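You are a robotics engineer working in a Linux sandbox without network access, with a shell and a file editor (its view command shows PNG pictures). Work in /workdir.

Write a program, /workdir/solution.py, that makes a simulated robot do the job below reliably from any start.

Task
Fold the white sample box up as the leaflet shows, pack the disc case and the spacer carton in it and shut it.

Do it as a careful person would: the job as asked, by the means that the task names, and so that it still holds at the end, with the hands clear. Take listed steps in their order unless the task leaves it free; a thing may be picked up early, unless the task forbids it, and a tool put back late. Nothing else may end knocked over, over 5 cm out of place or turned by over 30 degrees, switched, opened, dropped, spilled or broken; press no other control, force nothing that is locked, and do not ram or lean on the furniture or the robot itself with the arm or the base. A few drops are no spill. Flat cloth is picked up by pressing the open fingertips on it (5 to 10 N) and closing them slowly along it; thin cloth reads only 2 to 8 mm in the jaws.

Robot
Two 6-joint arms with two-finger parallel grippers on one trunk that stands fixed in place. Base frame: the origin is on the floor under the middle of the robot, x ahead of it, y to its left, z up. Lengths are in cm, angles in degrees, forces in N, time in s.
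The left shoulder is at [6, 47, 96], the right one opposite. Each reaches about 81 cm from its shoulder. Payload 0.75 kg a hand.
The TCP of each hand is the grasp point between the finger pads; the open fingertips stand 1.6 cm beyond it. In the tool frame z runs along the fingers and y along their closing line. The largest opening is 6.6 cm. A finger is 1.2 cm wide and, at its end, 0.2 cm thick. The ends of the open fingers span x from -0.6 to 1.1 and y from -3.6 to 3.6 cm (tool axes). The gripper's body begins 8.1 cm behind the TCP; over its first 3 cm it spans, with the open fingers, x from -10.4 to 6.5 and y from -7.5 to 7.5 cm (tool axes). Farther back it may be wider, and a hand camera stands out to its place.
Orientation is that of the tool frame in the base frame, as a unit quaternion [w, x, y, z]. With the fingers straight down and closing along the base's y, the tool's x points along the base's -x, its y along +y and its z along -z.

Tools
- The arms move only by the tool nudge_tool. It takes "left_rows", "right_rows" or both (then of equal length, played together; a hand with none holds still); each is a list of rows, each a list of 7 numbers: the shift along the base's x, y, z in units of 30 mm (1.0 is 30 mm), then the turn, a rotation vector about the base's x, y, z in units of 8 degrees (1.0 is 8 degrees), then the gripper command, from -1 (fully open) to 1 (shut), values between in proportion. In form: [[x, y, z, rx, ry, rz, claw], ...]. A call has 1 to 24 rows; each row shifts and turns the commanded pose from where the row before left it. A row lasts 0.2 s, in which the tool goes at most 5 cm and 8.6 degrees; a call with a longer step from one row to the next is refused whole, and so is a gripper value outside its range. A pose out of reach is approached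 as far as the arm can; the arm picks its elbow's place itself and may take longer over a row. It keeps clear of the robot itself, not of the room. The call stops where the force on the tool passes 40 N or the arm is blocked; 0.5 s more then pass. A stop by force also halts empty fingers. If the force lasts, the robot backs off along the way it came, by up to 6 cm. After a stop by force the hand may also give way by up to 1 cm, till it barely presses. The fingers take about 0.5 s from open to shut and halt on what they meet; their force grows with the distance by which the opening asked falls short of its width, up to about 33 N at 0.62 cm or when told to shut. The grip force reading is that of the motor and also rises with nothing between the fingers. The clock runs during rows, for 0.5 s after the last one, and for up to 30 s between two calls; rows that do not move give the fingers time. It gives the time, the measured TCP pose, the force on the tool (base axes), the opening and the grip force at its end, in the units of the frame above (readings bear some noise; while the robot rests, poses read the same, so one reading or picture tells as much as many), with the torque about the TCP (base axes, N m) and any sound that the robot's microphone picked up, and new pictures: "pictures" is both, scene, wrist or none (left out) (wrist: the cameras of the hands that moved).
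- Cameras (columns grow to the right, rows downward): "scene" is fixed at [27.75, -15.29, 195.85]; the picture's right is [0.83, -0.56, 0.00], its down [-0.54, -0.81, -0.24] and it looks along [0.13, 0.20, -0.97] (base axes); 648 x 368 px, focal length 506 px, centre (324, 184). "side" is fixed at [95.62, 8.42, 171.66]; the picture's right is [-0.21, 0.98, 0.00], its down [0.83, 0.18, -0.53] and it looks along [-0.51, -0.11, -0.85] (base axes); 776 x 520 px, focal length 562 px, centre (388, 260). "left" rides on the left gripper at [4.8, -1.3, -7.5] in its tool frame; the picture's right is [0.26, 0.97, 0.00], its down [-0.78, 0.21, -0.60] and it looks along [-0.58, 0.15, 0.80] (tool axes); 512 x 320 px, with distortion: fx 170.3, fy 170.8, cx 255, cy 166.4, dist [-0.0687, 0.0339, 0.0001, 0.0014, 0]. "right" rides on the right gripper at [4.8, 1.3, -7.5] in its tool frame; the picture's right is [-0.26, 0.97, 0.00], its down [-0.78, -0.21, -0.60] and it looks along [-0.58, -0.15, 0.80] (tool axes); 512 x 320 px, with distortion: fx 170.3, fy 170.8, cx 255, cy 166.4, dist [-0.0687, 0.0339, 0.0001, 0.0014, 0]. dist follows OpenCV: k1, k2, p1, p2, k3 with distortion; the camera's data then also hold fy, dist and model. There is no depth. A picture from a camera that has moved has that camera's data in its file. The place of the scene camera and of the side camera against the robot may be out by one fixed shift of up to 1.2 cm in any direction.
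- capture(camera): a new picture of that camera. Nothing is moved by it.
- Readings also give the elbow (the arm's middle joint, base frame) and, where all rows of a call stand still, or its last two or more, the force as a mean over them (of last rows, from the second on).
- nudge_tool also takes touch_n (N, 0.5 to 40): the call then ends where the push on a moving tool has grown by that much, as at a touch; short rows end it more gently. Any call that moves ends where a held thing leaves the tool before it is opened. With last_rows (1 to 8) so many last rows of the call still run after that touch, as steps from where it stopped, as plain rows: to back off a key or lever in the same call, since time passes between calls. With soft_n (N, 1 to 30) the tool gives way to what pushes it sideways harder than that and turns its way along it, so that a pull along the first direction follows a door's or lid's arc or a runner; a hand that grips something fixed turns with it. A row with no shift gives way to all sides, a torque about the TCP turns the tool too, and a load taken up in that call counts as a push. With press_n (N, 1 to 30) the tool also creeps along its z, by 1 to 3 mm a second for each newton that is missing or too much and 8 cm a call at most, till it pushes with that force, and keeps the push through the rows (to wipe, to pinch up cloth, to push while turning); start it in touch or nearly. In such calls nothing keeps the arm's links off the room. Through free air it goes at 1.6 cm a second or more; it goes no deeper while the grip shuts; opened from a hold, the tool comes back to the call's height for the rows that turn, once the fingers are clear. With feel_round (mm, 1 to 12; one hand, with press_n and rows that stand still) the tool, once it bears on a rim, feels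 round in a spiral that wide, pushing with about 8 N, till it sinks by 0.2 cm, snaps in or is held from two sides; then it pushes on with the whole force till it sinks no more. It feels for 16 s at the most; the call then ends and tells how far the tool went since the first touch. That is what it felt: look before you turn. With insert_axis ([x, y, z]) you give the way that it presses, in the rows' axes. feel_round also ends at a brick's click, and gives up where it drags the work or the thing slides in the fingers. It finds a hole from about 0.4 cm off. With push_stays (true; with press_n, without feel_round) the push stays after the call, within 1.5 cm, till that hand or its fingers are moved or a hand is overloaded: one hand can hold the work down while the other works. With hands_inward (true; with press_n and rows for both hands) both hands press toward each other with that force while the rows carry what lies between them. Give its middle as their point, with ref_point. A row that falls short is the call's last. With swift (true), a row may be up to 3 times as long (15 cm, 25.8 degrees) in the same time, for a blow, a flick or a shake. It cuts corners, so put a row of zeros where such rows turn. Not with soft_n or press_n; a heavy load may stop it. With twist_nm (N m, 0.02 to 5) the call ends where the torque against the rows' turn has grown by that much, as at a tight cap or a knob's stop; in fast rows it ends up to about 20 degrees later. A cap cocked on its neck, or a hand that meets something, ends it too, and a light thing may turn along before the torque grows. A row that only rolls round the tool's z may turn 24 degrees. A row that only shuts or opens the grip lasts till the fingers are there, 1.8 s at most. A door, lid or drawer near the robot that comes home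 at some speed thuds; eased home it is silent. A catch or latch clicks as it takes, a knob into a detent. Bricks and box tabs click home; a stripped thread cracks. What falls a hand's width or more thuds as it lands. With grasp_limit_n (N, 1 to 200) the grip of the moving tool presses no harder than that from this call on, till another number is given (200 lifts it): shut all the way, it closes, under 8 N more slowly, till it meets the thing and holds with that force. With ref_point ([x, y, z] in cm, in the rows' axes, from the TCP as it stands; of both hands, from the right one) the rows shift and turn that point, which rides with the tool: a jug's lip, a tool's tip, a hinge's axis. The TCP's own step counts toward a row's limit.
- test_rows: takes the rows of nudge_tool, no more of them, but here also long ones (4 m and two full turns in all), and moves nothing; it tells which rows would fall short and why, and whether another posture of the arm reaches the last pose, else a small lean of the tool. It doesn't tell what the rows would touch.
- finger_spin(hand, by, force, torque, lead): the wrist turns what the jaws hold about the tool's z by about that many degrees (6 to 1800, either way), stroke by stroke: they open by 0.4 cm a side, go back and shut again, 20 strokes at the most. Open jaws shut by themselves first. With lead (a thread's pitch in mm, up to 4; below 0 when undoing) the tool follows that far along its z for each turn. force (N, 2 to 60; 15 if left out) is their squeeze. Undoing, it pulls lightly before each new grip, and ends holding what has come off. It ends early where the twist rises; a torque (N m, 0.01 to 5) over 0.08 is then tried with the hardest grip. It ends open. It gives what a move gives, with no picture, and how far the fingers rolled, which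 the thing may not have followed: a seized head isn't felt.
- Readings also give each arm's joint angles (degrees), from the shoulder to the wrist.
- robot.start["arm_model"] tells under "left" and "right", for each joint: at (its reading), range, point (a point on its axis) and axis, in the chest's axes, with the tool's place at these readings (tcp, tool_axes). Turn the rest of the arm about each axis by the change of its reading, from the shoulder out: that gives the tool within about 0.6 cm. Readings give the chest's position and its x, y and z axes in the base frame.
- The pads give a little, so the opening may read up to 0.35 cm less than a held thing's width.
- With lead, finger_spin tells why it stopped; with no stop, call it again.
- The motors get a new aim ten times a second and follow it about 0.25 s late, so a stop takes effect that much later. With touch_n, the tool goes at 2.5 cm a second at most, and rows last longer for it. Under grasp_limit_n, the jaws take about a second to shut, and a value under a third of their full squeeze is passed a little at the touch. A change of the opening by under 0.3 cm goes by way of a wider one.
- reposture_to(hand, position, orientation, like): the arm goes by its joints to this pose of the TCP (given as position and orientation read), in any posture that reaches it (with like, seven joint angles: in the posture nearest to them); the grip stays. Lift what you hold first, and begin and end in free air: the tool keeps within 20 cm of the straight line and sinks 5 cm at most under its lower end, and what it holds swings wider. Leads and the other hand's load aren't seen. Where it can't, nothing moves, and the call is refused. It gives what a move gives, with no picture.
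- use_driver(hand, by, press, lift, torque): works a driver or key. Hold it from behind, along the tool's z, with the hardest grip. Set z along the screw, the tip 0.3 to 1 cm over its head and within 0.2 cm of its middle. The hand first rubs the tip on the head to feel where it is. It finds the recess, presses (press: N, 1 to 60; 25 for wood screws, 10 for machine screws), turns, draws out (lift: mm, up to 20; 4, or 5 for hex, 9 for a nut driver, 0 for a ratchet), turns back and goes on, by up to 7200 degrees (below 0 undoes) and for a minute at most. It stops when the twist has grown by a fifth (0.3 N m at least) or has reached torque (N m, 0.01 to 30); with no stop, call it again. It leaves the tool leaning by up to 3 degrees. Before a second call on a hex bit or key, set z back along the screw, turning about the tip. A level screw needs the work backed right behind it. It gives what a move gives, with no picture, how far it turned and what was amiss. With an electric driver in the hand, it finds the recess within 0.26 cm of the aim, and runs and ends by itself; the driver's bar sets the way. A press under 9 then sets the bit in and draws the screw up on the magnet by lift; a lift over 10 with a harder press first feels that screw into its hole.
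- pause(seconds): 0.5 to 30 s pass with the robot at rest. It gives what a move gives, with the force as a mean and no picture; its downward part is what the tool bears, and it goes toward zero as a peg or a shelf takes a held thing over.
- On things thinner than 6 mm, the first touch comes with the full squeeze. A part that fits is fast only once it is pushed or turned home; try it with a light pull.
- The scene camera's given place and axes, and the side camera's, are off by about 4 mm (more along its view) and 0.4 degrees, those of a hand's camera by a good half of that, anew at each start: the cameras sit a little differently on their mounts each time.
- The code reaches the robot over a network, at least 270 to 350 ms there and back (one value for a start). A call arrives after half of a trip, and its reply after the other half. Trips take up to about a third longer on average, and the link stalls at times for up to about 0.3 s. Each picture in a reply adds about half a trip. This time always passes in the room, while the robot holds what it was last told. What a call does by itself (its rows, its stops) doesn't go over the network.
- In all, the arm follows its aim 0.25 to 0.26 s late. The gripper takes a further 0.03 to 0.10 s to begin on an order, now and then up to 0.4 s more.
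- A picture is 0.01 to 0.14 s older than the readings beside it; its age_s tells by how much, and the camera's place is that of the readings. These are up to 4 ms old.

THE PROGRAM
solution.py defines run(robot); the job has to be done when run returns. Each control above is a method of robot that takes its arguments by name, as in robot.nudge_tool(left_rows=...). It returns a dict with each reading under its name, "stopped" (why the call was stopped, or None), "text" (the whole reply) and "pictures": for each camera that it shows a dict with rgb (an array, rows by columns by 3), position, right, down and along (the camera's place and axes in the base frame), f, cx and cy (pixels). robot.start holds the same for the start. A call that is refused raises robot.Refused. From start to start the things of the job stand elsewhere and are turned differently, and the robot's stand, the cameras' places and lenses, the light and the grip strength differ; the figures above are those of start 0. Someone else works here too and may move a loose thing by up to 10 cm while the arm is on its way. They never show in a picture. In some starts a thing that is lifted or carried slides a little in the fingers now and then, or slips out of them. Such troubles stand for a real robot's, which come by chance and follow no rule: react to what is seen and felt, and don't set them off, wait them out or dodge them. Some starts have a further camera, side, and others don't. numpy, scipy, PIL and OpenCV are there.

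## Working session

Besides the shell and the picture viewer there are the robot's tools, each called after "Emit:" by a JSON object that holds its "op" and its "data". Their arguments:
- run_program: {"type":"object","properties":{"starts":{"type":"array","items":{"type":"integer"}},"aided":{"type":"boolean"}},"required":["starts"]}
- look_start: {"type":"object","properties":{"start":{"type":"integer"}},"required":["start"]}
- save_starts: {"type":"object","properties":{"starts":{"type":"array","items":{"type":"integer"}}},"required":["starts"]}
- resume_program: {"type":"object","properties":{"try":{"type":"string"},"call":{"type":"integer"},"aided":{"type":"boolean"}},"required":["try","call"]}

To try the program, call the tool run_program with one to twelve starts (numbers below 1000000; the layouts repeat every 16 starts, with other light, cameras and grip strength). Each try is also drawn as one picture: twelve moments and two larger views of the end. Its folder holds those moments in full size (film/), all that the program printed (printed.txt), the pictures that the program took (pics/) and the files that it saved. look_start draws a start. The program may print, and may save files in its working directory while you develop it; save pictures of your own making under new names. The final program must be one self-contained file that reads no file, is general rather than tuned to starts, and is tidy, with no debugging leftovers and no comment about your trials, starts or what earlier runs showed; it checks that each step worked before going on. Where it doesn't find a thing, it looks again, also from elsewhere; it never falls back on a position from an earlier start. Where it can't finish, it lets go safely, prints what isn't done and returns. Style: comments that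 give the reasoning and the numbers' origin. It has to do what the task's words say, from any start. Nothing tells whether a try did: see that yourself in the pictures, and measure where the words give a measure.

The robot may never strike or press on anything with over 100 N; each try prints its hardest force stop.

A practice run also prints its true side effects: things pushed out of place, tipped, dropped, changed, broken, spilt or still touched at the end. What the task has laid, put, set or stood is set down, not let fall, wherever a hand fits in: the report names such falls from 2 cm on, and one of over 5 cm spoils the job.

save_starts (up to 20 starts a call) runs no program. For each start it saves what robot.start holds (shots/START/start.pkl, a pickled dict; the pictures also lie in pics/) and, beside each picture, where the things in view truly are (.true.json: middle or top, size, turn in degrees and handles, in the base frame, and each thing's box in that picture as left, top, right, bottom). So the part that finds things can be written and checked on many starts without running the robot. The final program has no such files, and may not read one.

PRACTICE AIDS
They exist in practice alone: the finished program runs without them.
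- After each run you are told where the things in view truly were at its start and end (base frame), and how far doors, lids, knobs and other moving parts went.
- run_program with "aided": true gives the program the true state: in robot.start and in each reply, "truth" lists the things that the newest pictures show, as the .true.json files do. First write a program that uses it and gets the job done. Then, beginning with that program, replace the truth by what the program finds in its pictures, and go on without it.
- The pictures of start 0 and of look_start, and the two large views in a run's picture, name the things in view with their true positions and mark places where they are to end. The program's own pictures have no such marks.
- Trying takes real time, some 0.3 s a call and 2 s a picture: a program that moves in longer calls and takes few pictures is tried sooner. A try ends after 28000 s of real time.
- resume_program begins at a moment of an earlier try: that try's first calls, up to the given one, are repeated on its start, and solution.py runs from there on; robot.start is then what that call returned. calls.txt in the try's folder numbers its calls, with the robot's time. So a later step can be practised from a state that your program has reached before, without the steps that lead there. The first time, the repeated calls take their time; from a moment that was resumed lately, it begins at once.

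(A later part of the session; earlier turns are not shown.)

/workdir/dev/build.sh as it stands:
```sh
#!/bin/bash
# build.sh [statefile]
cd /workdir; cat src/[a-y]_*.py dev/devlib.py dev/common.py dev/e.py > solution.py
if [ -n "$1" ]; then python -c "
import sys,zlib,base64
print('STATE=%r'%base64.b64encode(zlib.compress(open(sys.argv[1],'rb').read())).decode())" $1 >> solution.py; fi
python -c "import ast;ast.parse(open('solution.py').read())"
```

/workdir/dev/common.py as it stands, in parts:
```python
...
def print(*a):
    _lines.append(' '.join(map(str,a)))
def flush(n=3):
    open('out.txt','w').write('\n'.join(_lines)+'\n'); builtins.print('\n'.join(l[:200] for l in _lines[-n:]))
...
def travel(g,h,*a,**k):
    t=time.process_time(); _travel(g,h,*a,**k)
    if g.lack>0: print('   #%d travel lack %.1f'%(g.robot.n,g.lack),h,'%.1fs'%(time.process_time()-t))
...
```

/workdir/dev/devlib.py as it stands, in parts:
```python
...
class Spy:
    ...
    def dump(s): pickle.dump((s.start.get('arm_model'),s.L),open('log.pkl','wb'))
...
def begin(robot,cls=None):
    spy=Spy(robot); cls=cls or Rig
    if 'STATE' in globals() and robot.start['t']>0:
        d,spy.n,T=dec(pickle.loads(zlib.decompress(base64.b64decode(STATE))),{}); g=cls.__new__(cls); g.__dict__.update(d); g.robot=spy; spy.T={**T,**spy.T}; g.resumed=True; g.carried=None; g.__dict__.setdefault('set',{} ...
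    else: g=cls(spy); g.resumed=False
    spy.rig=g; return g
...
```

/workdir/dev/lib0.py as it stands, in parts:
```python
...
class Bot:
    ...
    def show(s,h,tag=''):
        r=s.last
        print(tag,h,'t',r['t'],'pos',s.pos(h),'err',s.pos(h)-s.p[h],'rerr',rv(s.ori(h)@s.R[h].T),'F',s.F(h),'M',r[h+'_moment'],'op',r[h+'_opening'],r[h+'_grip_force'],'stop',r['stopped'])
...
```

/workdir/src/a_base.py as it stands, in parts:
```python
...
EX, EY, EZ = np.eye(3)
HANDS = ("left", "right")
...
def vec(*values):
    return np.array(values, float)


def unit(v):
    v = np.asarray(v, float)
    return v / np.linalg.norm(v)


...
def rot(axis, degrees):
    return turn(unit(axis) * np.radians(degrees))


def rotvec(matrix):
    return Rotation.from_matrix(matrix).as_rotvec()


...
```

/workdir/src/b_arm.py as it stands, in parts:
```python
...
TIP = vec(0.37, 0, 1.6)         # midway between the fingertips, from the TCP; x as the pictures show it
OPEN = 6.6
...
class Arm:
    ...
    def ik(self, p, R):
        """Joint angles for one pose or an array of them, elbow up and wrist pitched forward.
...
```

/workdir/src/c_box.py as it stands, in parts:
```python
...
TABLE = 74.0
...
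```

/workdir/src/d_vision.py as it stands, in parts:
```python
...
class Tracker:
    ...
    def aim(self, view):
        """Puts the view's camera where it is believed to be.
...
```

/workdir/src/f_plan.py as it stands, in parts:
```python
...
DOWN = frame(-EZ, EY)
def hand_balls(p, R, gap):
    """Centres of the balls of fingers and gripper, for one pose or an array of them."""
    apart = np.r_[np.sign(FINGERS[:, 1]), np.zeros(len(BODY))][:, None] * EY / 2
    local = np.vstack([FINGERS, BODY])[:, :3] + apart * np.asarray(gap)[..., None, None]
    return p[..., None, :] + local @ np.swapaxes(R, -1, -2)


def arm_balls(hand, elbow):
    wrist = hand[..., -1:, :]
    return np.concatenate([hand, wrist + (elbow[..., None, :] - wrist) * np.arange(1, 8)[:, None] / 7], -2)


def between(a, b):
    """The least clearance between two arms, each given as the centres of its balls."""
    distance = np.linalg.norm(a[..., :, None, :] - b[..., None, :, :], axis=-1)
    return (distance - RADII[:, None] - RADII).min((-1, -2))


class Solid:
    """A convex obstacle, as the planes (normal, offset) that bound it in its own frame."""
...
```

```bash
cd /workdir; cat > dev/show.sh <<'E'
#!/bin/bash
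# show.sh run from to [width]
awk -v a=$2 -v b=$3 '{ if (match($0,/#[0-9]+/)) { n=substr($0,RSTART+1,RLENGTH-1)+0; if(n>=a&&n<=b) print } }' /workdir/runs/$1/out.txt | grep -v "${SKIP:-look#.* [lr] \(0.9\|1.\)}" | sed -E 's/np\.[a-z0-9]+\(([^)]*)\)/\1/g; s/array//g; s/  */ /g' | if [ -n "$KEEP" ]; then python3 -c "
import sys,re
k='$KEEP'.split(',')
for l in sys.stdin: print(re.sub(r' (\w+)=-?\d+',lambda m:m[0] if m[1] in k else '',l.rstrip()))"; else cat; fi | cut -c1-${4:-170}
E
chmod +x dev/show.sh; KEEP=front,top,inner dev/show.sh 060_start114 625 648 260; KEEP=back,lid,tuck dev/show.sh 060_start117 985 1062
```

```text
 #625 push 4.0 gap 6.61 g0 F [-4. -3. -2.] miss [ 0.31 -0.67 -0.16] front=67 top=4 inner=80 box 43.7 -3.3 0
 #626 push 4.0 gap 6.61 g0 F [-3. -3. -2.] miss [ 0.33 -0.81 -0.19] front=71 top=4 inner=80 box 43.7 -3.3 0
 #627 push 4.0 gap 6.61 g0 F [-0. -3. 0.] miss [ 0.3 -0.51 -0.06] front=77 top=4 inner=80 box 43.7 -3.3 0
 #628 push 4.0 gap 6.61 g0 F [ 2. -3. 0.] miss [ 0.3 -0.48 -0.06] front=78 top=4 inner=80 box 43.7 -3.3 0
 #629 push 4.0 gap 4.03 g1 F [ 5. -2. -0.] miss [-0.08 0.29 -0.15] front=88 top=4 inner=80 box 43.7 -3.3 0
 #630 push 3.1 gap 4.03 g1 F [-1. -3. 0.] miss [-0.13 0.16 0.05] front=86 top=4 inner=88 box 43.7 -3.3 0
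 #631 push 3.0 gap 3.81 g1 F [-0. -2. -2.] miss [-0.1 0.32 0. ] front=88 top=5 inner=100 box 43.7 -3.3 0
 #632 push 2.2 gap 3.58 g0 F [ 1. -1. -1.] miss [-0.14 0.27 0.06] front=87 top=5 inner=109 box 43.7 -3.3 0
 #633 push 1.7 gap 3.33 g1 F [ 1. -2. -0.] miss [-0.09 0.2 0.11] front=87 top=6 inner=118 box 43.7 -3.3 0
 #634 push 1.4 gap 3.39 g0 F [-4. -4. -0.] miss [-0.12 0.3 0.17] front=87 top=6 inner=125 box 43.7 -3.2 0
 #635 push 1.0 gap 2.69 g1 F [5. 2. 2.] miss [-0.02 0.21 0.12] front=90 top=7 inner=134 box 43.7 -3.2 0
 #636 stopped in row 3 (right hand): the held thing left the tool; the commanded pose is now the measured one
 #636 push 1.3 gap 2.44 g2 F [5. 2. 4.] miss [-0.08 0.17 0.38] front=90 top=12 inner=135 box 43.7 -3.2 0
 #639 push 1.4 gap 2.16 g6 F [-5. -3. 1.] miss [-0.02 0.19 0.57] front=90 top=17 inner=135 box 43.7 -3.2 0
 #640 push 2.1 gap 1.85 g15 F [-2. -1. 7.] miss [0.01 0.26 0.8 ] front=90 top=23 inner=134 box 43.7 -3.2 0
 #641 push 3.6 gap 1.57 g28 F [-1. -0. 5.] miss [-0.03 0.42 0.85] front=91 top=29 inner=133 box 43.7 -3.2 0
 #642 squeezed 0.0 gap 1.34 g21 F [-0. 0. 7.] miss [-0. 0.3 0.85] front=91 top=38 inner=129 box 43.7 -3.2 0
 #645 left hand out of reach, approached as far as the arm can: row 9 (row 9: the arm would meet the other arm; short by 2.2 cm and 2.0 degrees)
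 #645 STOP it found no way there; nothing moved 0.0 gap 0.00 g20 F [-1. 5. 1.] miss [0. 0. 0.] front=91 top=58 inner=121 box 43.8 -3.1 1
 look#646 scene 0.90 272 [43.92 -2.93 74.01] 13.3
 look#647 r 0.00 0 moved [-0. -0. -0.]
#647 measured front guess 90 seen 90.0+-12.0 true 90.5; top guess 55 seen 55.0+-12.0 true 58.1; inner guess 124 seen 124.0+-12.0 true 121.2; fit 0.00 0 box off [0.12 0.17] -0.7
 #647 STOP it found no way there; nothing moved 1.0 gap 0.00 g20 F [-1. 5. 1.] miss [0. 0. 0.] front=90 top=58 inner=121 box 43.8 -3.1 1
 look#648 scene 0.90 273 [43.92 -2.93 74.01] 13.3
 #988 located 1.00 0.3 gap 6.60 ('spac', ([0.38, 0.67, 0.25]), 1, 0)
 #992 located 1.00 0.0 gap 6.60 ('spac', ([0.39, 0.68, 0.22]), 1, 0)
 #994 down 0.0 gap 6.60 g0 F [-3. -1. -1.] miss [-0.26 -0.01 -0.31] back=26 lid=-1 tuck=85 box 41.7 -4.5 0
 #995 gripped 0.0 gap 4.95 ('spac', ([0.29, 0.68, 0.22]), 1, 0)
 look#999 r 0.00 8 moved [ 0. -0. -0.]
 look#1000 r 0.00 9 moved [ 0. -0. -0.]
 #1000 in hand 1.07 0.0 gap 4.95 ('disc', ([-0.25, 0.62, -0.43]), 2, 0) ('spac', ([-0.02, 0.54, -0.07]), 1, 0)
 #1006 set 0.0 gap 4.95 ('disc', ([-0.25, 0.62, -0.43]), 2, 0) ('spac', ([0.18, 0.54, 6.43]), 1, 0)
 #1008 located 1.01 0.1 gap 5.83 ('disc', ([-0.25, -0.18, -0.43]), 4, 0) ('spac', ([-0.03, 0.52, 0.05]), 1, 0)
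==== #1009 lid
#1009 chose ('left', (0, ([-0. , 0.37, 0.93]), ([ 0. , 0.93, -0.37]))) ('right', (([ 0. , -8.63, 5.59]), ([-0. , -0.42, 0.91]), ([ 1., -0., -0.])))
 look#1021 l 0.00 5 moved [-0. -0. 0.]
 look#1022 scene 0.90 188 [41.48 -3.71 74.03] 8.0
 look#1026 l 0.64 56 moved [-0.31 0.07 -0.13]
 look#1027 scene 0.88 190 [41.49 -3.76 74.04] 8.0
 #1029 over 143.0 gap 0.00 g6 F [-0. 1. -1.] miss [-0.22 -0.06 -0.04] back=28 tuck=85 box 41.8 -4.7 0
 #1031 hover 162.0 gap 0.00 g5 F [-1. -0. -1.] miss [-0.21 -0.01 -0.09] back=28 tuck=85 box 41.8 -4.7 0
 #1032 near 162.0 gap 0.00 g19 F [-3. -0. 1.] miss [-0.05 -0.07 -0.12] back=28 tuck=85 box 41.8 -4.7 0
 #1033 push 1.0 gap 0.00 g19 F [ 1. 1. -1.] miss [ 0.18 0.1 -0.21] back=28 tuck=85 box 41.8 -4.7 0
 #1034 push 1.7 gap 0.00 g19 F [-0. -1. -1.] miss [-0.14 -0. -0.13] back=28 tuck=85 box 41.8 -4.7 0
 #1035 push 0.2 gap 0.00 g19 F [-1. -0. 0.] miss [-0.06 0.01 -0.16] back=28 tuck=85 box 41.8 -4.7 0
 #1036 push 0.3 gap 0.00 g19 F [-0. -0. 0.] miss [-0.04 0.01 -0.14] back=28 tuck=85 box 41.8 -4.7 0
 #1037 down 165.0 gap 0.00 g6 F [-1. -1. -1.] miss [-0.17 0. 0.01] back=28 tuck=85 box 41.8 -4.7 0
 #1038 push 0.5 gap 0.00 g18 F [ 0. 1. -1.] miss [ 0.09 -0.08 -0.11] back=28 tuck=85 box 41.8 -4.7 0
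 #1039 in 168.5 gap 0.00 g6 F [ 1. -2. -1.] miss [-0.24 0.04 -0.05] back=28 tuck=85 box 41.8 -4.7 0
 #1040 left 168.5 gap 0.00 g6 F [ 1. -3. -0.] miss [-0.23 0.05 -0.03] back=28 tuck=85 box 41.8 -4.7 0
 #1041 pressed 0.0 gap 0.00 g5 F [ 0. -2. -0.] miss [-0.38 0.98 -1.95] back=28 tuck=85 box 41.8 -4.7 0
 look#1044 l 0.00 0 moved [ 0. -0. 0.01]
#1044 measured back guess 90 seen 90.0+-2.0 true 28.2; lid guess 90 seen 90.0+-3.0 true -0.7; fit 0.00 0 box off [-0.31 0.94] 3.0
 look#1045 scene 0.69 83 [41.42 -1.86 74.04] 6.0
 look#1046 l 0.00 0 moved [ 0. -0. 0.]
#1046 measured back guess 55 seen 48.5+-2.0 true 28.2; lid guess 53 seen 88.3+-4.1 true -0.7; fit 0.00 0 box off [-0.38 2.84] 1.0
 #1046 STOP the lid has not stayed shut 0.0 gap 0.00 g6 F [ 1. -1. -0.] miss [0.14 0.23 0.04] back=28 tuck=85 box 41.8 -4.7 0
 look#1049 scene 0.62 85 [41.51 -2.63 74.04] 6.3
 look#1050 l 0.00 19 moved [ 0. -0. 0.]
#1050 measured back guess 48 seen 58.7+-5.4 true 28.2; lid guess 88 seen 84.8+-5.1 true -0.7; fit 0.00 19 box off [-0.29 2.07] 1.3
 look#1053 scene 0.63 87 [41.49 -2.56 74.04] 6.3
```

```bash
cd /workdir; SKIP=xxx KEEP=back,lid dev/show.sh 060_start117 932 966 200 | grep -v " lid [0-9.]* gap"; grep "#59. chose\|#60. chose" runs/060_start114/out.txt | tail -1 | sed -E 's/np\.[a-z0-9]+\(([^)]*)\)/\1/g; s/array//g; s/  */ /g'; ls runs/060_start117/v9[4-6]* runs/060_start117/v102*
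```

```text
 look#937 r 0.00 19 moved [-0. -0. -0.]
 look#938 scene 0.85 175 [41.55 -3.88 74.02] 7.1
 look#946 l 0.00 17 moved [0. 0. 0.]
 look#947 scene 0.88 185 [41.55 -3.88 74.02] 7.0
 #948 pinched 0.0 gap 0.22 g16 F [ 0. -0. -2.] miss [ 0.02 0.15 -0.41] box 41.7 -4.5 0
 look#954 l 0.91 29 moved [ 0.2 -0.16 -0.01]
#954 measured back guess 34 seen 34.4+-2.9 true 26.0; lid guess 2 seen 3.0+-4.1 true -1.2; fit 0.91 29 box off [-0.3 0.71] 1.1
==== #956 disc case
#958 chose ('right', ((10, 0, 0), 180))
 #961 located 1.05 0.9 gap 6.60 ('disc', ([ 0.32, 0.5 , -0.72]), 1, 0)
 #965 located 1.02 0.1 gap 6.60 ('disc', ([ 0.33, 0.49, -0.78]), 1, 0)
runs/060_start117/v1021l.jpg
runs/060_start117/v1022s.jpg
runs/060_start117/v1026l.jpg
runs/060_start117/v1027s.jpg
runs/060_start117/v946l.jpg
runs/060_start117/v947s.jpg
runs/060_start117/v954l.jpg
```

```bash
cd /workdir/runs/060_start117; python - <<'E'
import cv2,numpy as np
r=lambda f:cv2.resize(cv2.imread(f),(640,400))
s=cv2.imread('v1022s.jpg'); print(s.shape)
cv2.imwrite('/tmp/m.png',np.vstack([np.hstack([r('v954l.jpg'),r('v1026l.jpg')]),np.hstack([r('v1022s.jpg'),r('v946l.jpg')])]))
E
grep -n "chose" ../060_start114/out.txt | tail -1 | sed -E 's/np\.[a-z0-9]+\(([^)]*)\)/\1/g; s/array//g; s/  */ /g'
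```

```text
(736, 1296, 3)
325:#615 chose ('right', (0, 10, 1)) ('left', (([-2. , 4. , 0.45]), ([-0.27, 0.15, 0.95]), ([-0.5 , -0.87, 0. ]))) ('left', (([-5.5 , -8.7 , 5.63]), ([-0.47, 0.41, 0.78]), ([0.88, 0.22, 0.41])))
```

View /tmp/m.png

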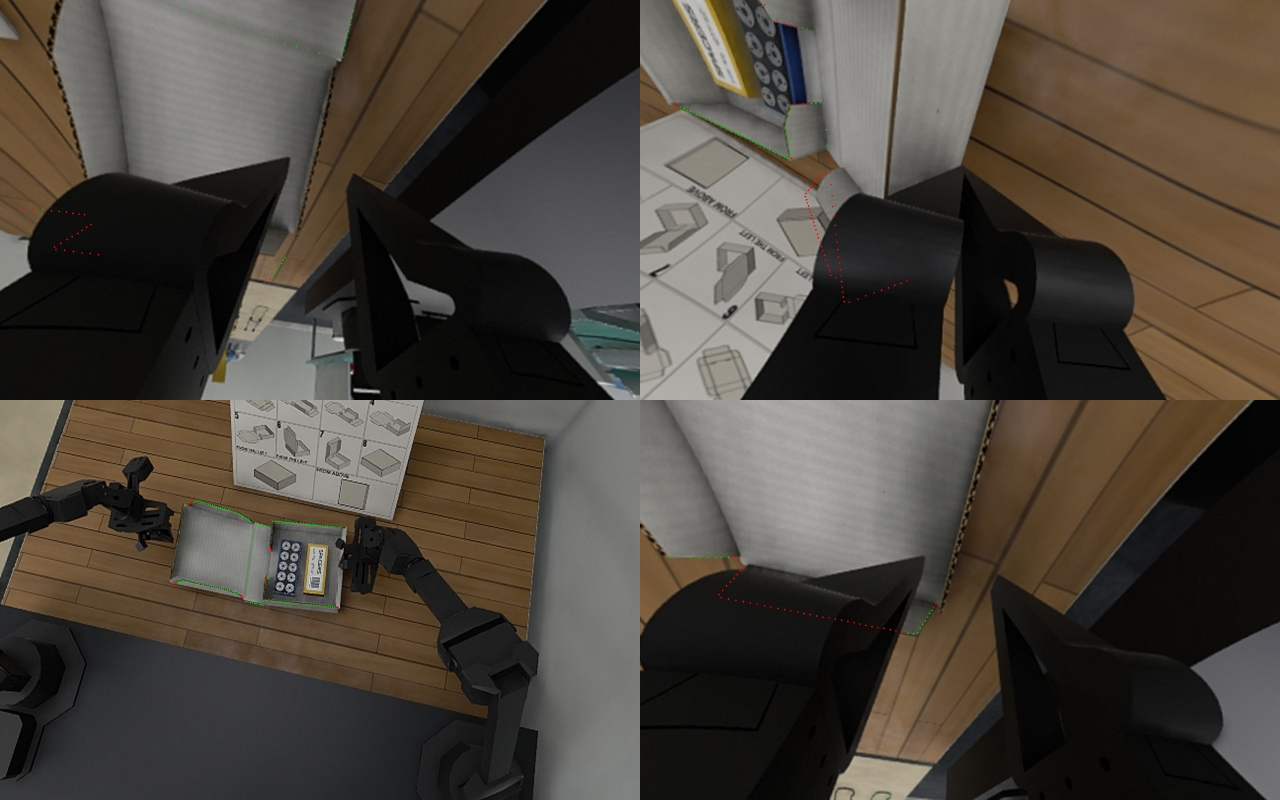

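```bash
cd /workdir; cp dev/e.py dev/e_full.py; cat > dev/e.py <<'E'
def run(robot):
    g=begin(robot,Job); g.walls=np.zeros((0,3)); rng=np.random.default_rng(1); out=[]
    g.solids["leaflet"] = Solid([(0, 0, 1, TABLE + 27)])
    A={}
    for h,s in (('left',1),('right',-1)):
        g.travel(h,vec(36,s*22,106),DOWN,OPEN)
    def rows(p0,R0,p1,R1,gap): return [*map(float,((p1-R1@TIP)-(p0-R0@TIP))/3),*map(float,np.degrees(rotvec(R1@R0.T))/8),1-gap/3.3]
    n=0
    while n<260:
        P={};
        for h in HANDS: P[h]=rot(rot(EZ,rng.uniform(0,360))@EX,rng.uniform(0,45))@rot(EZ,rng.uniform(-180,180))@DOWN
        p=vec(39,0,rng.uniform(82,90)); d=unit(rot(EZ,rng.uniform(-80,80))@EY+EZ*rng.uniform(-.3,.3)); gaps={h:rng.choice([0.,0.,3,6.6]) for h in HANDS}
        S=np.arange(30,-3,-.25); a,b=g.arms['right'],g.arms['left']
        qa,ea,ra=a.ik(p,P['right']); qb,eb,rb=b.ik(p+S[:,None]*d,np.tile(P['left'],(len(S),1,1)))
        ap=between(arm_balls(hand_balls(p,P['right'],gaps['right']),ea)[None],arm_balls(hand_balls(p+S[:,None]*d,np.tile(P['left'],(len(S),1,1)),gaps['left']),eb))
        if ap[0]<7 or ap.min()>-3: continue
        i=np.flatnonzero(ap<7)[0]; j=np.flatnonzero(ap<-3)[0]
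        ok=lambda arm,q:((q>arm.limits[:,0]+.15)&(q<arm.limits[:,1]-.1)).all() and (q[...,4]>.3).all() and (np.abs(q[...,[3,5]])<2.6).all()
        if not(ok(a,qa) and ok(b,qb[:j+1])): continue
        ss=np.linspace(S[i],S[j],21); L=[];Rr=[]
        # turn on the spot, far apart; then come together
        L.append(rows(*b.aim[:2],b.aim[0],P['left'],gaps['left'])); Rr.append(rows(*a.aim[:2],a.aim[0],P['right'],gaps['right']))
        L.append(rows(b.aim[0],P['left'],p+30*d,P['left'],gaps['left'])); Rr.append(rows(a.aim[0],P['right'],p,P['right'],gaps['right']))
        for s0,s1 in zip([30,*ss],ss):
            L.append(rows(p+s0*d,P['left'],p+s1*d,P['left'],gaps['left'])); Rr.append([0,0,0,0,0,0,1-gaps['right']/3.3])
        try: r=robot.test_rows(left_rows=L,right_rows=Rr)
        except robot.Refused as e: print(e); n+=20; continue
        out.append((p,d,P,gaps,ss,r['text'])); n+=1
    pickle.dump(out,open('probe.pkl','wb')); print(out[0][-1][:400]); flush(2)
E
dev/build.sh
```

```text
(no output)
```

Emit:
{"op": "run_program", "data": {"starts": [5], "aided": true}}

```text
start 5: the program ran to its end; ended at 89 s after 264 calls; force stops 0; side effects: none; picture: runs/061_start5/film.png
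truly, at the start (base frame, cm): white sample box middle [38.2, -2.6, 74.1], turned -1.0 degrees; disc case middle [33.4, -30.8, 75.1], turned -81.0 degrees; white sample box inside top [38.2, -2.4, 74.3], turned -1.0 degrees; spacer carton middle [51.9, -30.3, 75.1], turned -156.0 degrees; white sample box inner wall middle [38.0, -20.0, 74.1], turned to -0.0 degrees (shut 90.0, open 0.0); white sample box wall top middle [38.0, -17.2, 74.1], turned to -0.0 degrees (shut 90.0, open 0.0); white sample box left back ear middle [26.6, 9.2, 74.1], turned to 0.0 degrees (shut 90.0, open 0.0); white sample box left side middle [26.5, -2.4, 74.1], turned to 0.0 degrees (shut 90.0, open 0.0); white sample box front wall middle [38.1, -14.3, 74.1], turned to -0.0 degrees (shut 90.0, open 0.0); white sample box back wall middle [38.3, 9.2, 74.1], turned to -0.0 degrees (shut 90.0, open 0.0); white sample box right front ear middle [49.8, -14.4, 74.1], turned to -0.0 degrees (shut 90.0, open 0.0); white sample box left lid wing middle [27.7, 20.8, 74.1], turned to 0.0 degrees (shut 90.0, open 0.0); white sample box left front ear middle [26.4, -14.2, 74.1], turned to -0.0 degrees (shut 90.0, open 0.0); white sample box lid middle [38.4, 20.4, 74.1], turned to 0.0 degrees (shut 90.0, open 0.0); white sample box right back ear middle [50.0, 9.0, 74.1], turned to 0.0 degrees (shut 90.0, open 0.0); white sample box right side middle [49.9, -2.7, 74.1], turned to 0.0 degrees (shut 90.0, open 0.0)
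truly, at the end (base frame, cm): white sample box middle [38.2, -2.6, 74.1], turned -1.0 degrees; disc case middle [33.4, -30.8, 75.1], turned -81.0 degrees; white sample box inside top [38.2, -2.4, 74.3], turned -1.0 degrees; spacer carton middle [51.9, -30.3, 75.1], turned -156.0 degrees; white sample box inner wall middle [38.0, -20.0, 74.1], turned to -0.0 degrees (shut 90.0, open 0.0); white sample box lid middle [38.4, 20.4, 74.1], turned to 0.0 degrees (shut 90.0, open 0.0); white sample box wall top middle [38.0, -17.2, 74.1], turned to -0.0 degrees (shut 90.0, open 0.0); white sample box front wall middle [38.1, -14.3, 74.1], turned to -0.0 degrees (shut 90.0, open 0.0); white sample box lid flap middle [38.6, 31.1, 74.1], turned to 0.0 degrees (shut 90.0, open 0.0); white sample box left lid wing middle [27.7, 20.8, 74.1], turned to 0.0 degrees (shut 90.0, open 0.0); white sample box left front ear middle [26.4, -14.2, 74.1], turned to -0.0 degrees (shut 90.0, open 0.0); white sample box right lid wing middle [49.1, 20.6, 74.1], turned to 0.0 degrees (shut 90.0, open 0.0); white sample box back wall middle [38.3, 9.2, 74.1], turned to -0.0 degrees (shut 90.0, open 0.0); white sample box right front ear middle [49.8, -14.4, 74.1], turned to -0.0 degrees (shut 90.0, open 0.0); white sample box left back ear middle [26.6, 9.2, 74.1], turned to 0.0 degrees (shut 90.0, open 0.0); white sample box right back ear middle [50.0, 9.0, 74.1], turned to 0.0 degrees (shut 90.0, open 0.0)
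truly, parts that move: white sample box inner wall turns from 90 (shut) to 0 (open) degrees: -0 at the start, -0 to -0 on the way, -0 at the end; white sample box wall top turns from 90 (shut) to 0 (open) degrees: -0 at the start, -0 to -0 on the way, -0 at the end; white sample box left back ear turns from 90 (shut) to 0 (open) degrees: 0 at the start, 0 to 0 on the way, 0 at the end; white sample box left side turns from 90 (shut) to 0 (open) degrees: 0 at the start, 0 to 0 on the way, 0 at the end; white sample box front wall turns from 90 (shut) to 0 (open) degrees: -0 at the start, -0 to -0 on the way, -0 at the end; white sample box back wall turns from 90 (shut) to 0 (open) degrees: -0 at the start, -0 to -0 on the way, -0 at the end; white sample box right front ear turns from 90 (shut) to 0 (open) degrees: -0 at the start, -0 to -0 on the way, -0 at the end; white sample box left lid wing turns from 90 (shut) to 0 (open) degrees: 0 at the start, 0 to 0 on the way, 0 at the end
every row is in reach
```

```bash
cd /workdir && wc -l src/*.py dev/*.py && cat src/a_base.py src/b_arm.py src/c_box.py
```

```text
    62 src/a_base.py
   151 src/b_arm.py
   127 src/c_box.py
   326 src/d_vision.py
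   115 src/e_rig.py
   192 src/f_plan.py
   278 src/g_ways.py
   305 src/h_find.py
   375 src/i_fold.py
   231 src/j_pack.py
    88 src/k_job.py
    57 dev/ba.py
    41 dev/common.py
    77 dev/devlib.py
    38 dev/dry.py
    29 dev/e.py
    30 dev/e_full.py
    53 dev/fake.py
    23 dev/fit.py
    22 dev/fit2.py
    13 dev/fit3.py
    11 dev/fit4.py
    21 dev/geom.py
    18 dev/head.py
    22 dev/kin.py
    74 dev/lib0.py
    12 dev/mont.py
    28 dev/probe.py
    61 dev/ratchet.py
    12 dev/rect.py
    17 dev/rect2.py
    34 dev/rock.py
    12 dev/strokes.py
    20 dev/t1.py
    17 dev/t10.py
     7 dev/t11.py
    13 dev/t12.py
    11 dev/t13.py
    17 dev/t14.py
    15 dev/t15.py
    13 dev/t16.py
    11 dev/t17.py
    10 dev/t18.py
    50 dev/t2.py
     6 dev/t3.py
    15 dev/t4.py
    19 dev/t5.py
    63 dev/t6.py
     9 dev/t7.py
    15 dev/t8.py
    10 dev/t9.py
    15 dev/tips.py
    68 dev/vis0.py
  3359 total
"""Folds the white sample box, packs the disc case and the spacer carton, and shuts the lid.

Units are cm, N and degrees, except for joint angles and filter states (radians).
"""
import re
from contextlib import suppress

import cv2
import numpy as np
from scipy.ndimage import binary_dilation, binary_erosion, gaussian_filter1d, map_coordinates
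from scipy.spatial.distance import cdist
from scipy.spatial.transform import Rotation

EX, EY, EZ = np.eye(3)
HANDS = ("left", "right")


class Failed(Exception):
    """A step that could not be done; its text is printed at the end."""


class Stopped(Failed):
    """The robot ended a move by itself."""


def vec(*values):
    return np.array(values, float)


def unit(v):
    v = np.asarray(v, float)
    return v / np.linalg.norm(v)


def turn(rotvec):
    """Rotation matrix of a rotation vector in radians."""
    return cv2.Rodrigues(np.asarray(rotvec, float))[0]


def rot(axis, degrees):
    return turn(unit(axis) * np.radians(degrees))


def rotvec(matrix):
    return Rotation.from_matrix(matrix).as_rotvec()


def cross(a, b):
    """Like np.cross for arrays of 3-vectors, but several times faster on small ones."""
    return a[..., [1, 2, 0]] * b[..., [2, 0, 1]] - a[..., [2, 0, 1]] * b[..., [1, 2, 0]]


def frame(z, y):
    """Tool axes with the fingers along z and their closing line as near to y as may be."""
    z = unit(z)
    y = unit(np.asarray(y, float) - z * np.dot(y, z))
    return np.array([cross(y, z), y, z]).T


def wrap(degrees):
    return (degrees + 180) % 360 - 180


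# ---------------------------------------------------------------- the arms

JOINTS = [0, 1, 3, 4, 5, 6]     # the third of the seven readings belongs to no joint
TIP = vec(0.37, 0, 1.6)         # midway between the fingertips, from the TCP; x as the pictures show it
OPEN = 6.6
# Joint stiffness in N cm per radian, measured as motor torque over (aim - reading).
STIFFNESS = vec(8600, 26500, 22700, 2000, 10000, 1000)


class Arm:
    """Kinematics of one arm, and the aim that its motors were last given.

    A pose is that of the point midway between the fingertips. With all readings at zero the arm
    points straight up, and its joints turn about z, y, y, z, y, z.
    """

    def __init__(self, name, start):
        model = start["arm_model"][name]
        home, axes, points = (np.array(model[k], float)[JOINTS] for k in ("at", "axis", "point"))
        self.name = name
        self.sense = np.sign(axes[0, 2])            # the left arm is the mirror image of the right
        self.shoulder = points[1] + start["chest position"]
        self.upper = (points[2] - points[1]) @ rot(EZ, self.sense * home[0]) @ rot(EY, home[1]) * [1, 0, 1]
        self.forearm = np.linalg.norm(points[4] - points[2])
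        self.hand = TIP + EZ * np.linalg.norm(model["tcp"] - points[4])
        self.limits = np.radians(model["range"])[JOINTS]
        self.error = np.zeros(6)     # true joint angles minus read ones, as the cameras tell
        self.trim = np.zeros((2, 6))  # what the feed-forward has missed, going down and going up
        self.heading = np.zeros(6)   # per joint, -1..1: the side on which friction is being met
        self.came = np.zeros(6)      # the heading with which the last move ended
        self.opening = OPEN          # as asked
        self.held = np.zeros((0, 3))  # points on what it carries, in the tool's axes
        self.load = np.zeros(3)      # force that the hand is asked to exert
        self.read(start)
        self.sure = False            # whether the motors are known to have that aim
        self.stay()

    def stay(self):
        """Makes the arm's present readings its goal."""
        self.goal, self.load, self.heading = self.q.copy(), np.zeros(3), np.zeros(6)
        self.aim = self.aim_for(self.goal, self.load)

    def links(self, q):
        """Pose, and the direction of and a point on each joint's axis, for one posture or many."""
        up = self.sense * EZ
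        R, p = np.eye(3), self.shoulder
        axes, points = np.empty((2, *q.shape, 3))
        for i, (axis, link) in enumerate(((up, 0 * EZ), (EY, self.upper), (EY, EZ * self.forearm), (up, 0 * EZ),
                                          (EY, 0 * EZ), (up, self.hand))):
            axes[..., i, :], points[..., i, :] = R @ axis, p
            K, angle = cross(np.eye(3), axis), q[..., i, None, None]
            R = R @ (np.eye(3) + np.sin(angle) * K + (1 - np.cos(angle)) * (K @ K))
            p = p + R @ link
        return p, R, axes, points

    def fk(self, q):
        p, R, axes, points = self.links(q)
        return p, R, np.vstack([cross(axes, p - points).T, axes.T])

    def ik(self, p, R):
        """Joint angles for one pose or an array of them, elbow up and wrist pitched forward.

        Also the elbow's place, and by how much the arm could reach farther (below 0: too far).
        """
        x, y, z = np.moveaxis(p - R @ self.hand - self.shoulder, -1, 0)
        out, upper, slant = np.hypot(x, y), np.linalg.norm(self.upper), np.arctan2(self.upper[0], self.upper[2])
        cosine = np.clip((out ** 2 + z ** 2 - upper ** 2 - self.forearm ** 2) / (2 * upper * self.forearm), -1, 1)
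        waist, bend = np.arctan2(y, x), np.arccos(cosine)
        lift = np.arctan2(out, z) - np.arctan2(self.forearm * np.sin(bend), upper + self.forearm * cosine)

        def heading(pitch):
            return np.stack([np.cos(waist) * np.sin(pitch), np.sin(waist) * np.sin(pitch), np.cos(pitch)], -1)

        ahead, under = heading(lift + bend), heading(lift + bend + np.pi / 2)
        M = np.stack([under, cross(ahead, under), ahead], -2) @ R
        roll, spin = np.arctan2(M[..., 1, 2], M[..., 0, 2]), np.arctan2(M[..., 2, 1], -M[..., 2, 0])
        q = np.stack([waist * self.sense, lift - slant, bend + slant, roll * self.sense,
                      np.arccos(np.clip(M[..., 2, 2], -1, 1)), spin * self.sense], -1)
        return q, self.shoulder + upper * heading(lift), upper + self.forearm - np.hypot(out, z)

    def read(self, reply):
        """The joint readings are rounded to 0.1 degree (1 mm); the pose readings are finer."""
        w, x, y, z = reply[self.name + "_orientation"]
        R = Rotation.from_quat([x, y, z, w]).as_matrix()
        p = np.array(reply[self.name + "_position"]) + R @ TIP
        q = np.radians(reply[self.name + "_joint angles"])[JOINTS]
        p1, R1, J = self.fk(q)
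        weight = vec(1, 1, 1, 10, 10, 10)
        J = J * weight[:, None]
        self.q = q + np.linalg.solve(J.T @ J + np.eye(6), J.T @ (np.r_[p - p1, rotvec(R @ R1.T)] * weight))
        self.gap = reply[self.name + "_opening"]
        self.force = np.array(reply[self.name + "_force"], float)

    def grips(self):
        return self.gap > self.opening + 0.3

    def pose(self):
        """Where the fingertips truly are, as far as is known."""
        return self.fk(self.q + self.error)[:2]

    def target(self):
        return self.fk(self.goal + self.error)[:2]

    def slack(self, q):
        """Sag and friction of each joint, as the angle by which the aim has to lead.

        Fitted to free moves; the shoulder's share grows with the lever of the hand's weight.
        """
        p, R, axes, points = self.links(q)
        lever = cross(axes[1], p - 13.6 * R[:, 2] - points[1])[2] / 50
        sag = vec(0, 0.47 + 1.73 * lever, -0.35, 0, 0, 0)
        friction = vec(0.12, 0.17 + 0.76 * abs(lever), 0.5, 0.25, 0.3, 0.25)
        return np.radians(sag), np.radians(friction)

    @staticmethod
    def sides(heading):
        return np.array([1 - heading, 1 + heading]) / 2

    def aim_for(self, q, load):
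        sag, friction = self.slack(q)
        push = self.fk(q)[2][:3].T @ load / STIFFNESS
        return self.fk(q + sag + friction * self.heading + push + (self.trim * self.sides(self.heading)).sum(0))[:2]

    def learn(self):
        """After a move in free air: adjusts the feed-forward by what the arm has missed."""
        miss = self.goal - self.q
        self.trim = np.clip(self.trim + 0.7 * miss * self.sides(self.came) * np.abs(self.came), -0.02, 0.02)

    def lead_to(self, q, opening, load):
        """The aim (place, axes, opening) that brings the arm to rest at the readings q."""
        self.heading = np.clip(self.heading + (q - self.goal) / np.radians(0.08), -1, 1)
        self.goal, self.opening, self.load = q, opening, load
        return (*self.aim_for(q, load), opening)

    def lead_to_rest(self):
        """A joint whose aim stays at the edge of its friction creeps on by 1 mm a second. So
        the aim waits one row for the arm to arrive and then returns to the middle."""
        wait = self.lead_to(self.goal, self.opening, self.load)
        self.came, self.heading = self.heading, np.zeros(6)
        return [wait, self.lead_to(self.goal, self.opening, self.load)]


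def rows_between(before, aim):
    """The rows (mostly one) that lead from one aim to the next."""
    (p0, R0), (p1, R1, opening) = before[:2], aim
    shift = (p1 - R1 @ TIP) - (p0 - R0 @ TIP)
    spin = np.degrees(rotvec(R1 @ R0.T))
    n = int(max(np.linalg.norm(shift) / 4.9, np.linalg.norm(spin) / 8.5)) + 1
    claw = float(np.clip(1 - 2 * opening / OPEN, -1, 1))
    return [[*map(float, shift / 3 / n), *map(float, spin / 8 / n), claw]] * n

# ---------------------------------------------------------------- the box

CARD = 0.3      # thickness of the board; every hinge lies in its middle
TABLE = 74.0


def make_panels():
    """The blank lying flat: name -> (parent, point on the hinge, outward direction, outline).

    The box frame has its origin on the table under the floor's middle, y toward the lid and x
    toward the right side. The sizes were measured in close pictures of the blank.
    """
    def both(half):
        return half + [(-x, y) for x, y in half[::-1]]

    panels = {
        "floor": (None, (0, 0), (0, 0), both([(9.15, -9.15), (9.15, 9.15)])),
        "front": ("floor", (0, -9.15), (0, -1), both([(9.25, -14.24), (9.25, -9.15)])),
        "top": ("front", (0, -14.24), (0, -1), both([(8.89, -14.93), (8.89, -14.24)])),
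        "inner": ("top", (0, -14.93), (0, -1), both([(3.2, -19.87), (3.2, -20.16), (6.85, -20.16), (6.85, -19.87),
                                                     (8.61, -19.87), (8.89, -14.93)])),
        "back": ("floor", (0, 9.15), (0, 1), both([(9.2, 9.15), (9.2, 14.27)])),
        "lid": ("back", (0, 14.27), (0, 1), both([(8.68, 14.27), (8.68, 31.52)])),
        "tuck": ("lid", (0, 31.52), (0, 1), both([(8.24, 31.52), (7.05, 35.83)])),
    }
    for name, s in (("right", 1), ("left", -1)):
        def mirrored(outline, t=1):
            return [(s * x, t * y) for x, y in outline][::s * t]

        panels[name + " side"] = ("floor", (s * 9.15, 0), (s, 0),
                                  mirrored([(9.15, -8.8), (14.26, -8.8), (14.26, 8.8), (9.15, 8.8)]))
        for end, t, tip in (("front", -1, 14.83), ("back", 1, 14.67)):
            panels[f"{name} {end} ear"] = (name + " side", (s * 11.7, t * 8.8), (0, t), mirrored(
                [(9.5, 8.8), (14.07, 8.8), (14.07, tip - 2), (13.07, tip), (9.5, tip)], t))
        panels[name + " wing"] = ("lid", (s * 8.68, 23), (s, 0), mirrored(
            [(8.68, 14.8), (9.94, 15.22), (11.12, 16.33), (12.07, 17.75), (13.0, 19.59), (13.0, 29.21), (8.68, 30.93)]))
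    return {name: (parent, vec(*hinge, CARD / 2), vec(*out, 0), np.array(outline, float))
            for name, (parent, hinge, out, outline) in panels.items()}


PANELS = make_panels()
NAMES = list(PANELS)
HINGES = NAMES[1:]


def fold(angles):
    """For each panel, the rotation and shift from flat coordinates to the box frame."""
    placed = {"floor": (np.eye(3), np.zeros(3))}
    for name in HINGES:
        parent, hinge, out, _ = PANELS[name]
        R0, t0 = placed[parent]
        R = R0 @ rot(cross(out, EZ), angles.get(name, 0))
        placed[name] = R, R0 @ hinge + t0 - R @ hinge
    return placed


def chain(name):
    """The hinges between a panel and the floor."""
    return [] if name == "floor" else [name] + chain(PANELS[name][0])


def make_marks(spacing=0.45):
    """Points along what a picture shows of the box: the cut edges, and dark lines on the inner
    face. Each has its panel, its place on the flat blank, its normal, and for a line the hinge
    that has to lie flat for it to show (floor: none)."""
    lines = []
    for name, (parent, hinge, out, outline) in PANELS.items():
        joints = [PANELS[n] for n in HINGES if n == name or PANELS[n][0] == name]
        for a, b in zip(outline, np.roll(outline, -1, 0)):
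            creased = [max(abs((e - at[:2]) @ way[:2]) for e in (a, b)) < 0.02 for _, at, way, _ in joints]
            if not any(creased):
                lines.append((name, a, b, None))
            elif name not in ("top", "inner") and abs((a - hinge[:2]) @ out[:2]) < 0.02 and parent:
                lines.append((name, a + 0.05 * (b - a), b + 0.05 * (a - b), name))
    lines += [("floor", vec(s * 3.4, -8.5), vec(s * 6.7, -8.5), "floor") for s in (1, -1)]     # the slots
    rows = []
    for name, a, b, crease in lines:
        length = np.linalg.norm(b - a)
        n = int(length / spacing / (2 if crease in HINGES else 1)) * (length > 1.2)
        rows += [(NAMES.index(name), NAMES.index(crease) if crease else -1, *(a + (b - a) * (k + 0.5) / n), CARD / 2,
                  (b - a)[1] / length, (a - b)[0] / length, 0) for k in range(n)]
    rows = np.array(rows)
    return rows[:, 0].astype(int), rows[:, 1].astype(int), rows[:, 2:5], rows[:, 5:8]


MARK_PANEL, MARK_CREASE, MARK_POINT, MARK_NORMAL = make_marks()


def marks(placed):
    """Where the marks are when the panels are so placed, and the axes of each mark's panel."""
    R, t = (np.array([placed[name][i] for name in NAMES])[MARK_PANEL] for i in (0, 1))
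    return np.einsum("nij,nj->ni", R, MARK_POINT) + t, R


def standing(angles):
    """Points on the edges that stand clear of the table and all over the lid, in the box frame."""
    placed = fold(angles)
    R, t = placed["lid"]
    points = np.vstack([marks(placed)[0], np.mgrid[-7:8:2, 16:31:2, 0:1].reshape(3, -1).T @ R.T + t])
    return points[points[:, 2] > 1]


def inside(outline, xy):
    """Which of the points lie in the polygon."""
    a, b = outline, np.roll(outline, -1, 0)
    x, y = xy[:, :1], xy[:, 1:2]
    spans = (a[:, 1] > y) != (b[:, 1] > y)
    at = a[:, 0] + (y - a[:, 1]) * (b[:, 0] - a[:, 0]) / (b[:, 1] - a[:, 1] + 1e-12)
    return (spans & (x < at)).sum(1) % 2 == 1


def first_hit(placed, eye, points):
    """For rays from eye through points: the nearest panel met (-1: none) and how far along."""
    hit, reach = np.full(len(points), -1), np.full(len(points), np.inf)
    for index, name in enumerate(NAMES):
        R, t = placed[name]
        e, d = (eye - t) @ R, (points - eye) @ R
        outline = PANELS[name][3]
        for face in (0, CARD):
            s = (face - e[2]) / (d[:, 2] + 1e-12)
            xy = e[:2] + s[:, None] * d[:, :2]
            near = np.flatnonzero((s > 0) & (s < reach) & (xy > outline.min(0)).all(1) & (xy < outline.max(0)).all(1))
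            near = near[inside(outline, xy[near])]
            hit[near], reach[near] = index, s[near]
    return hit, reach
```

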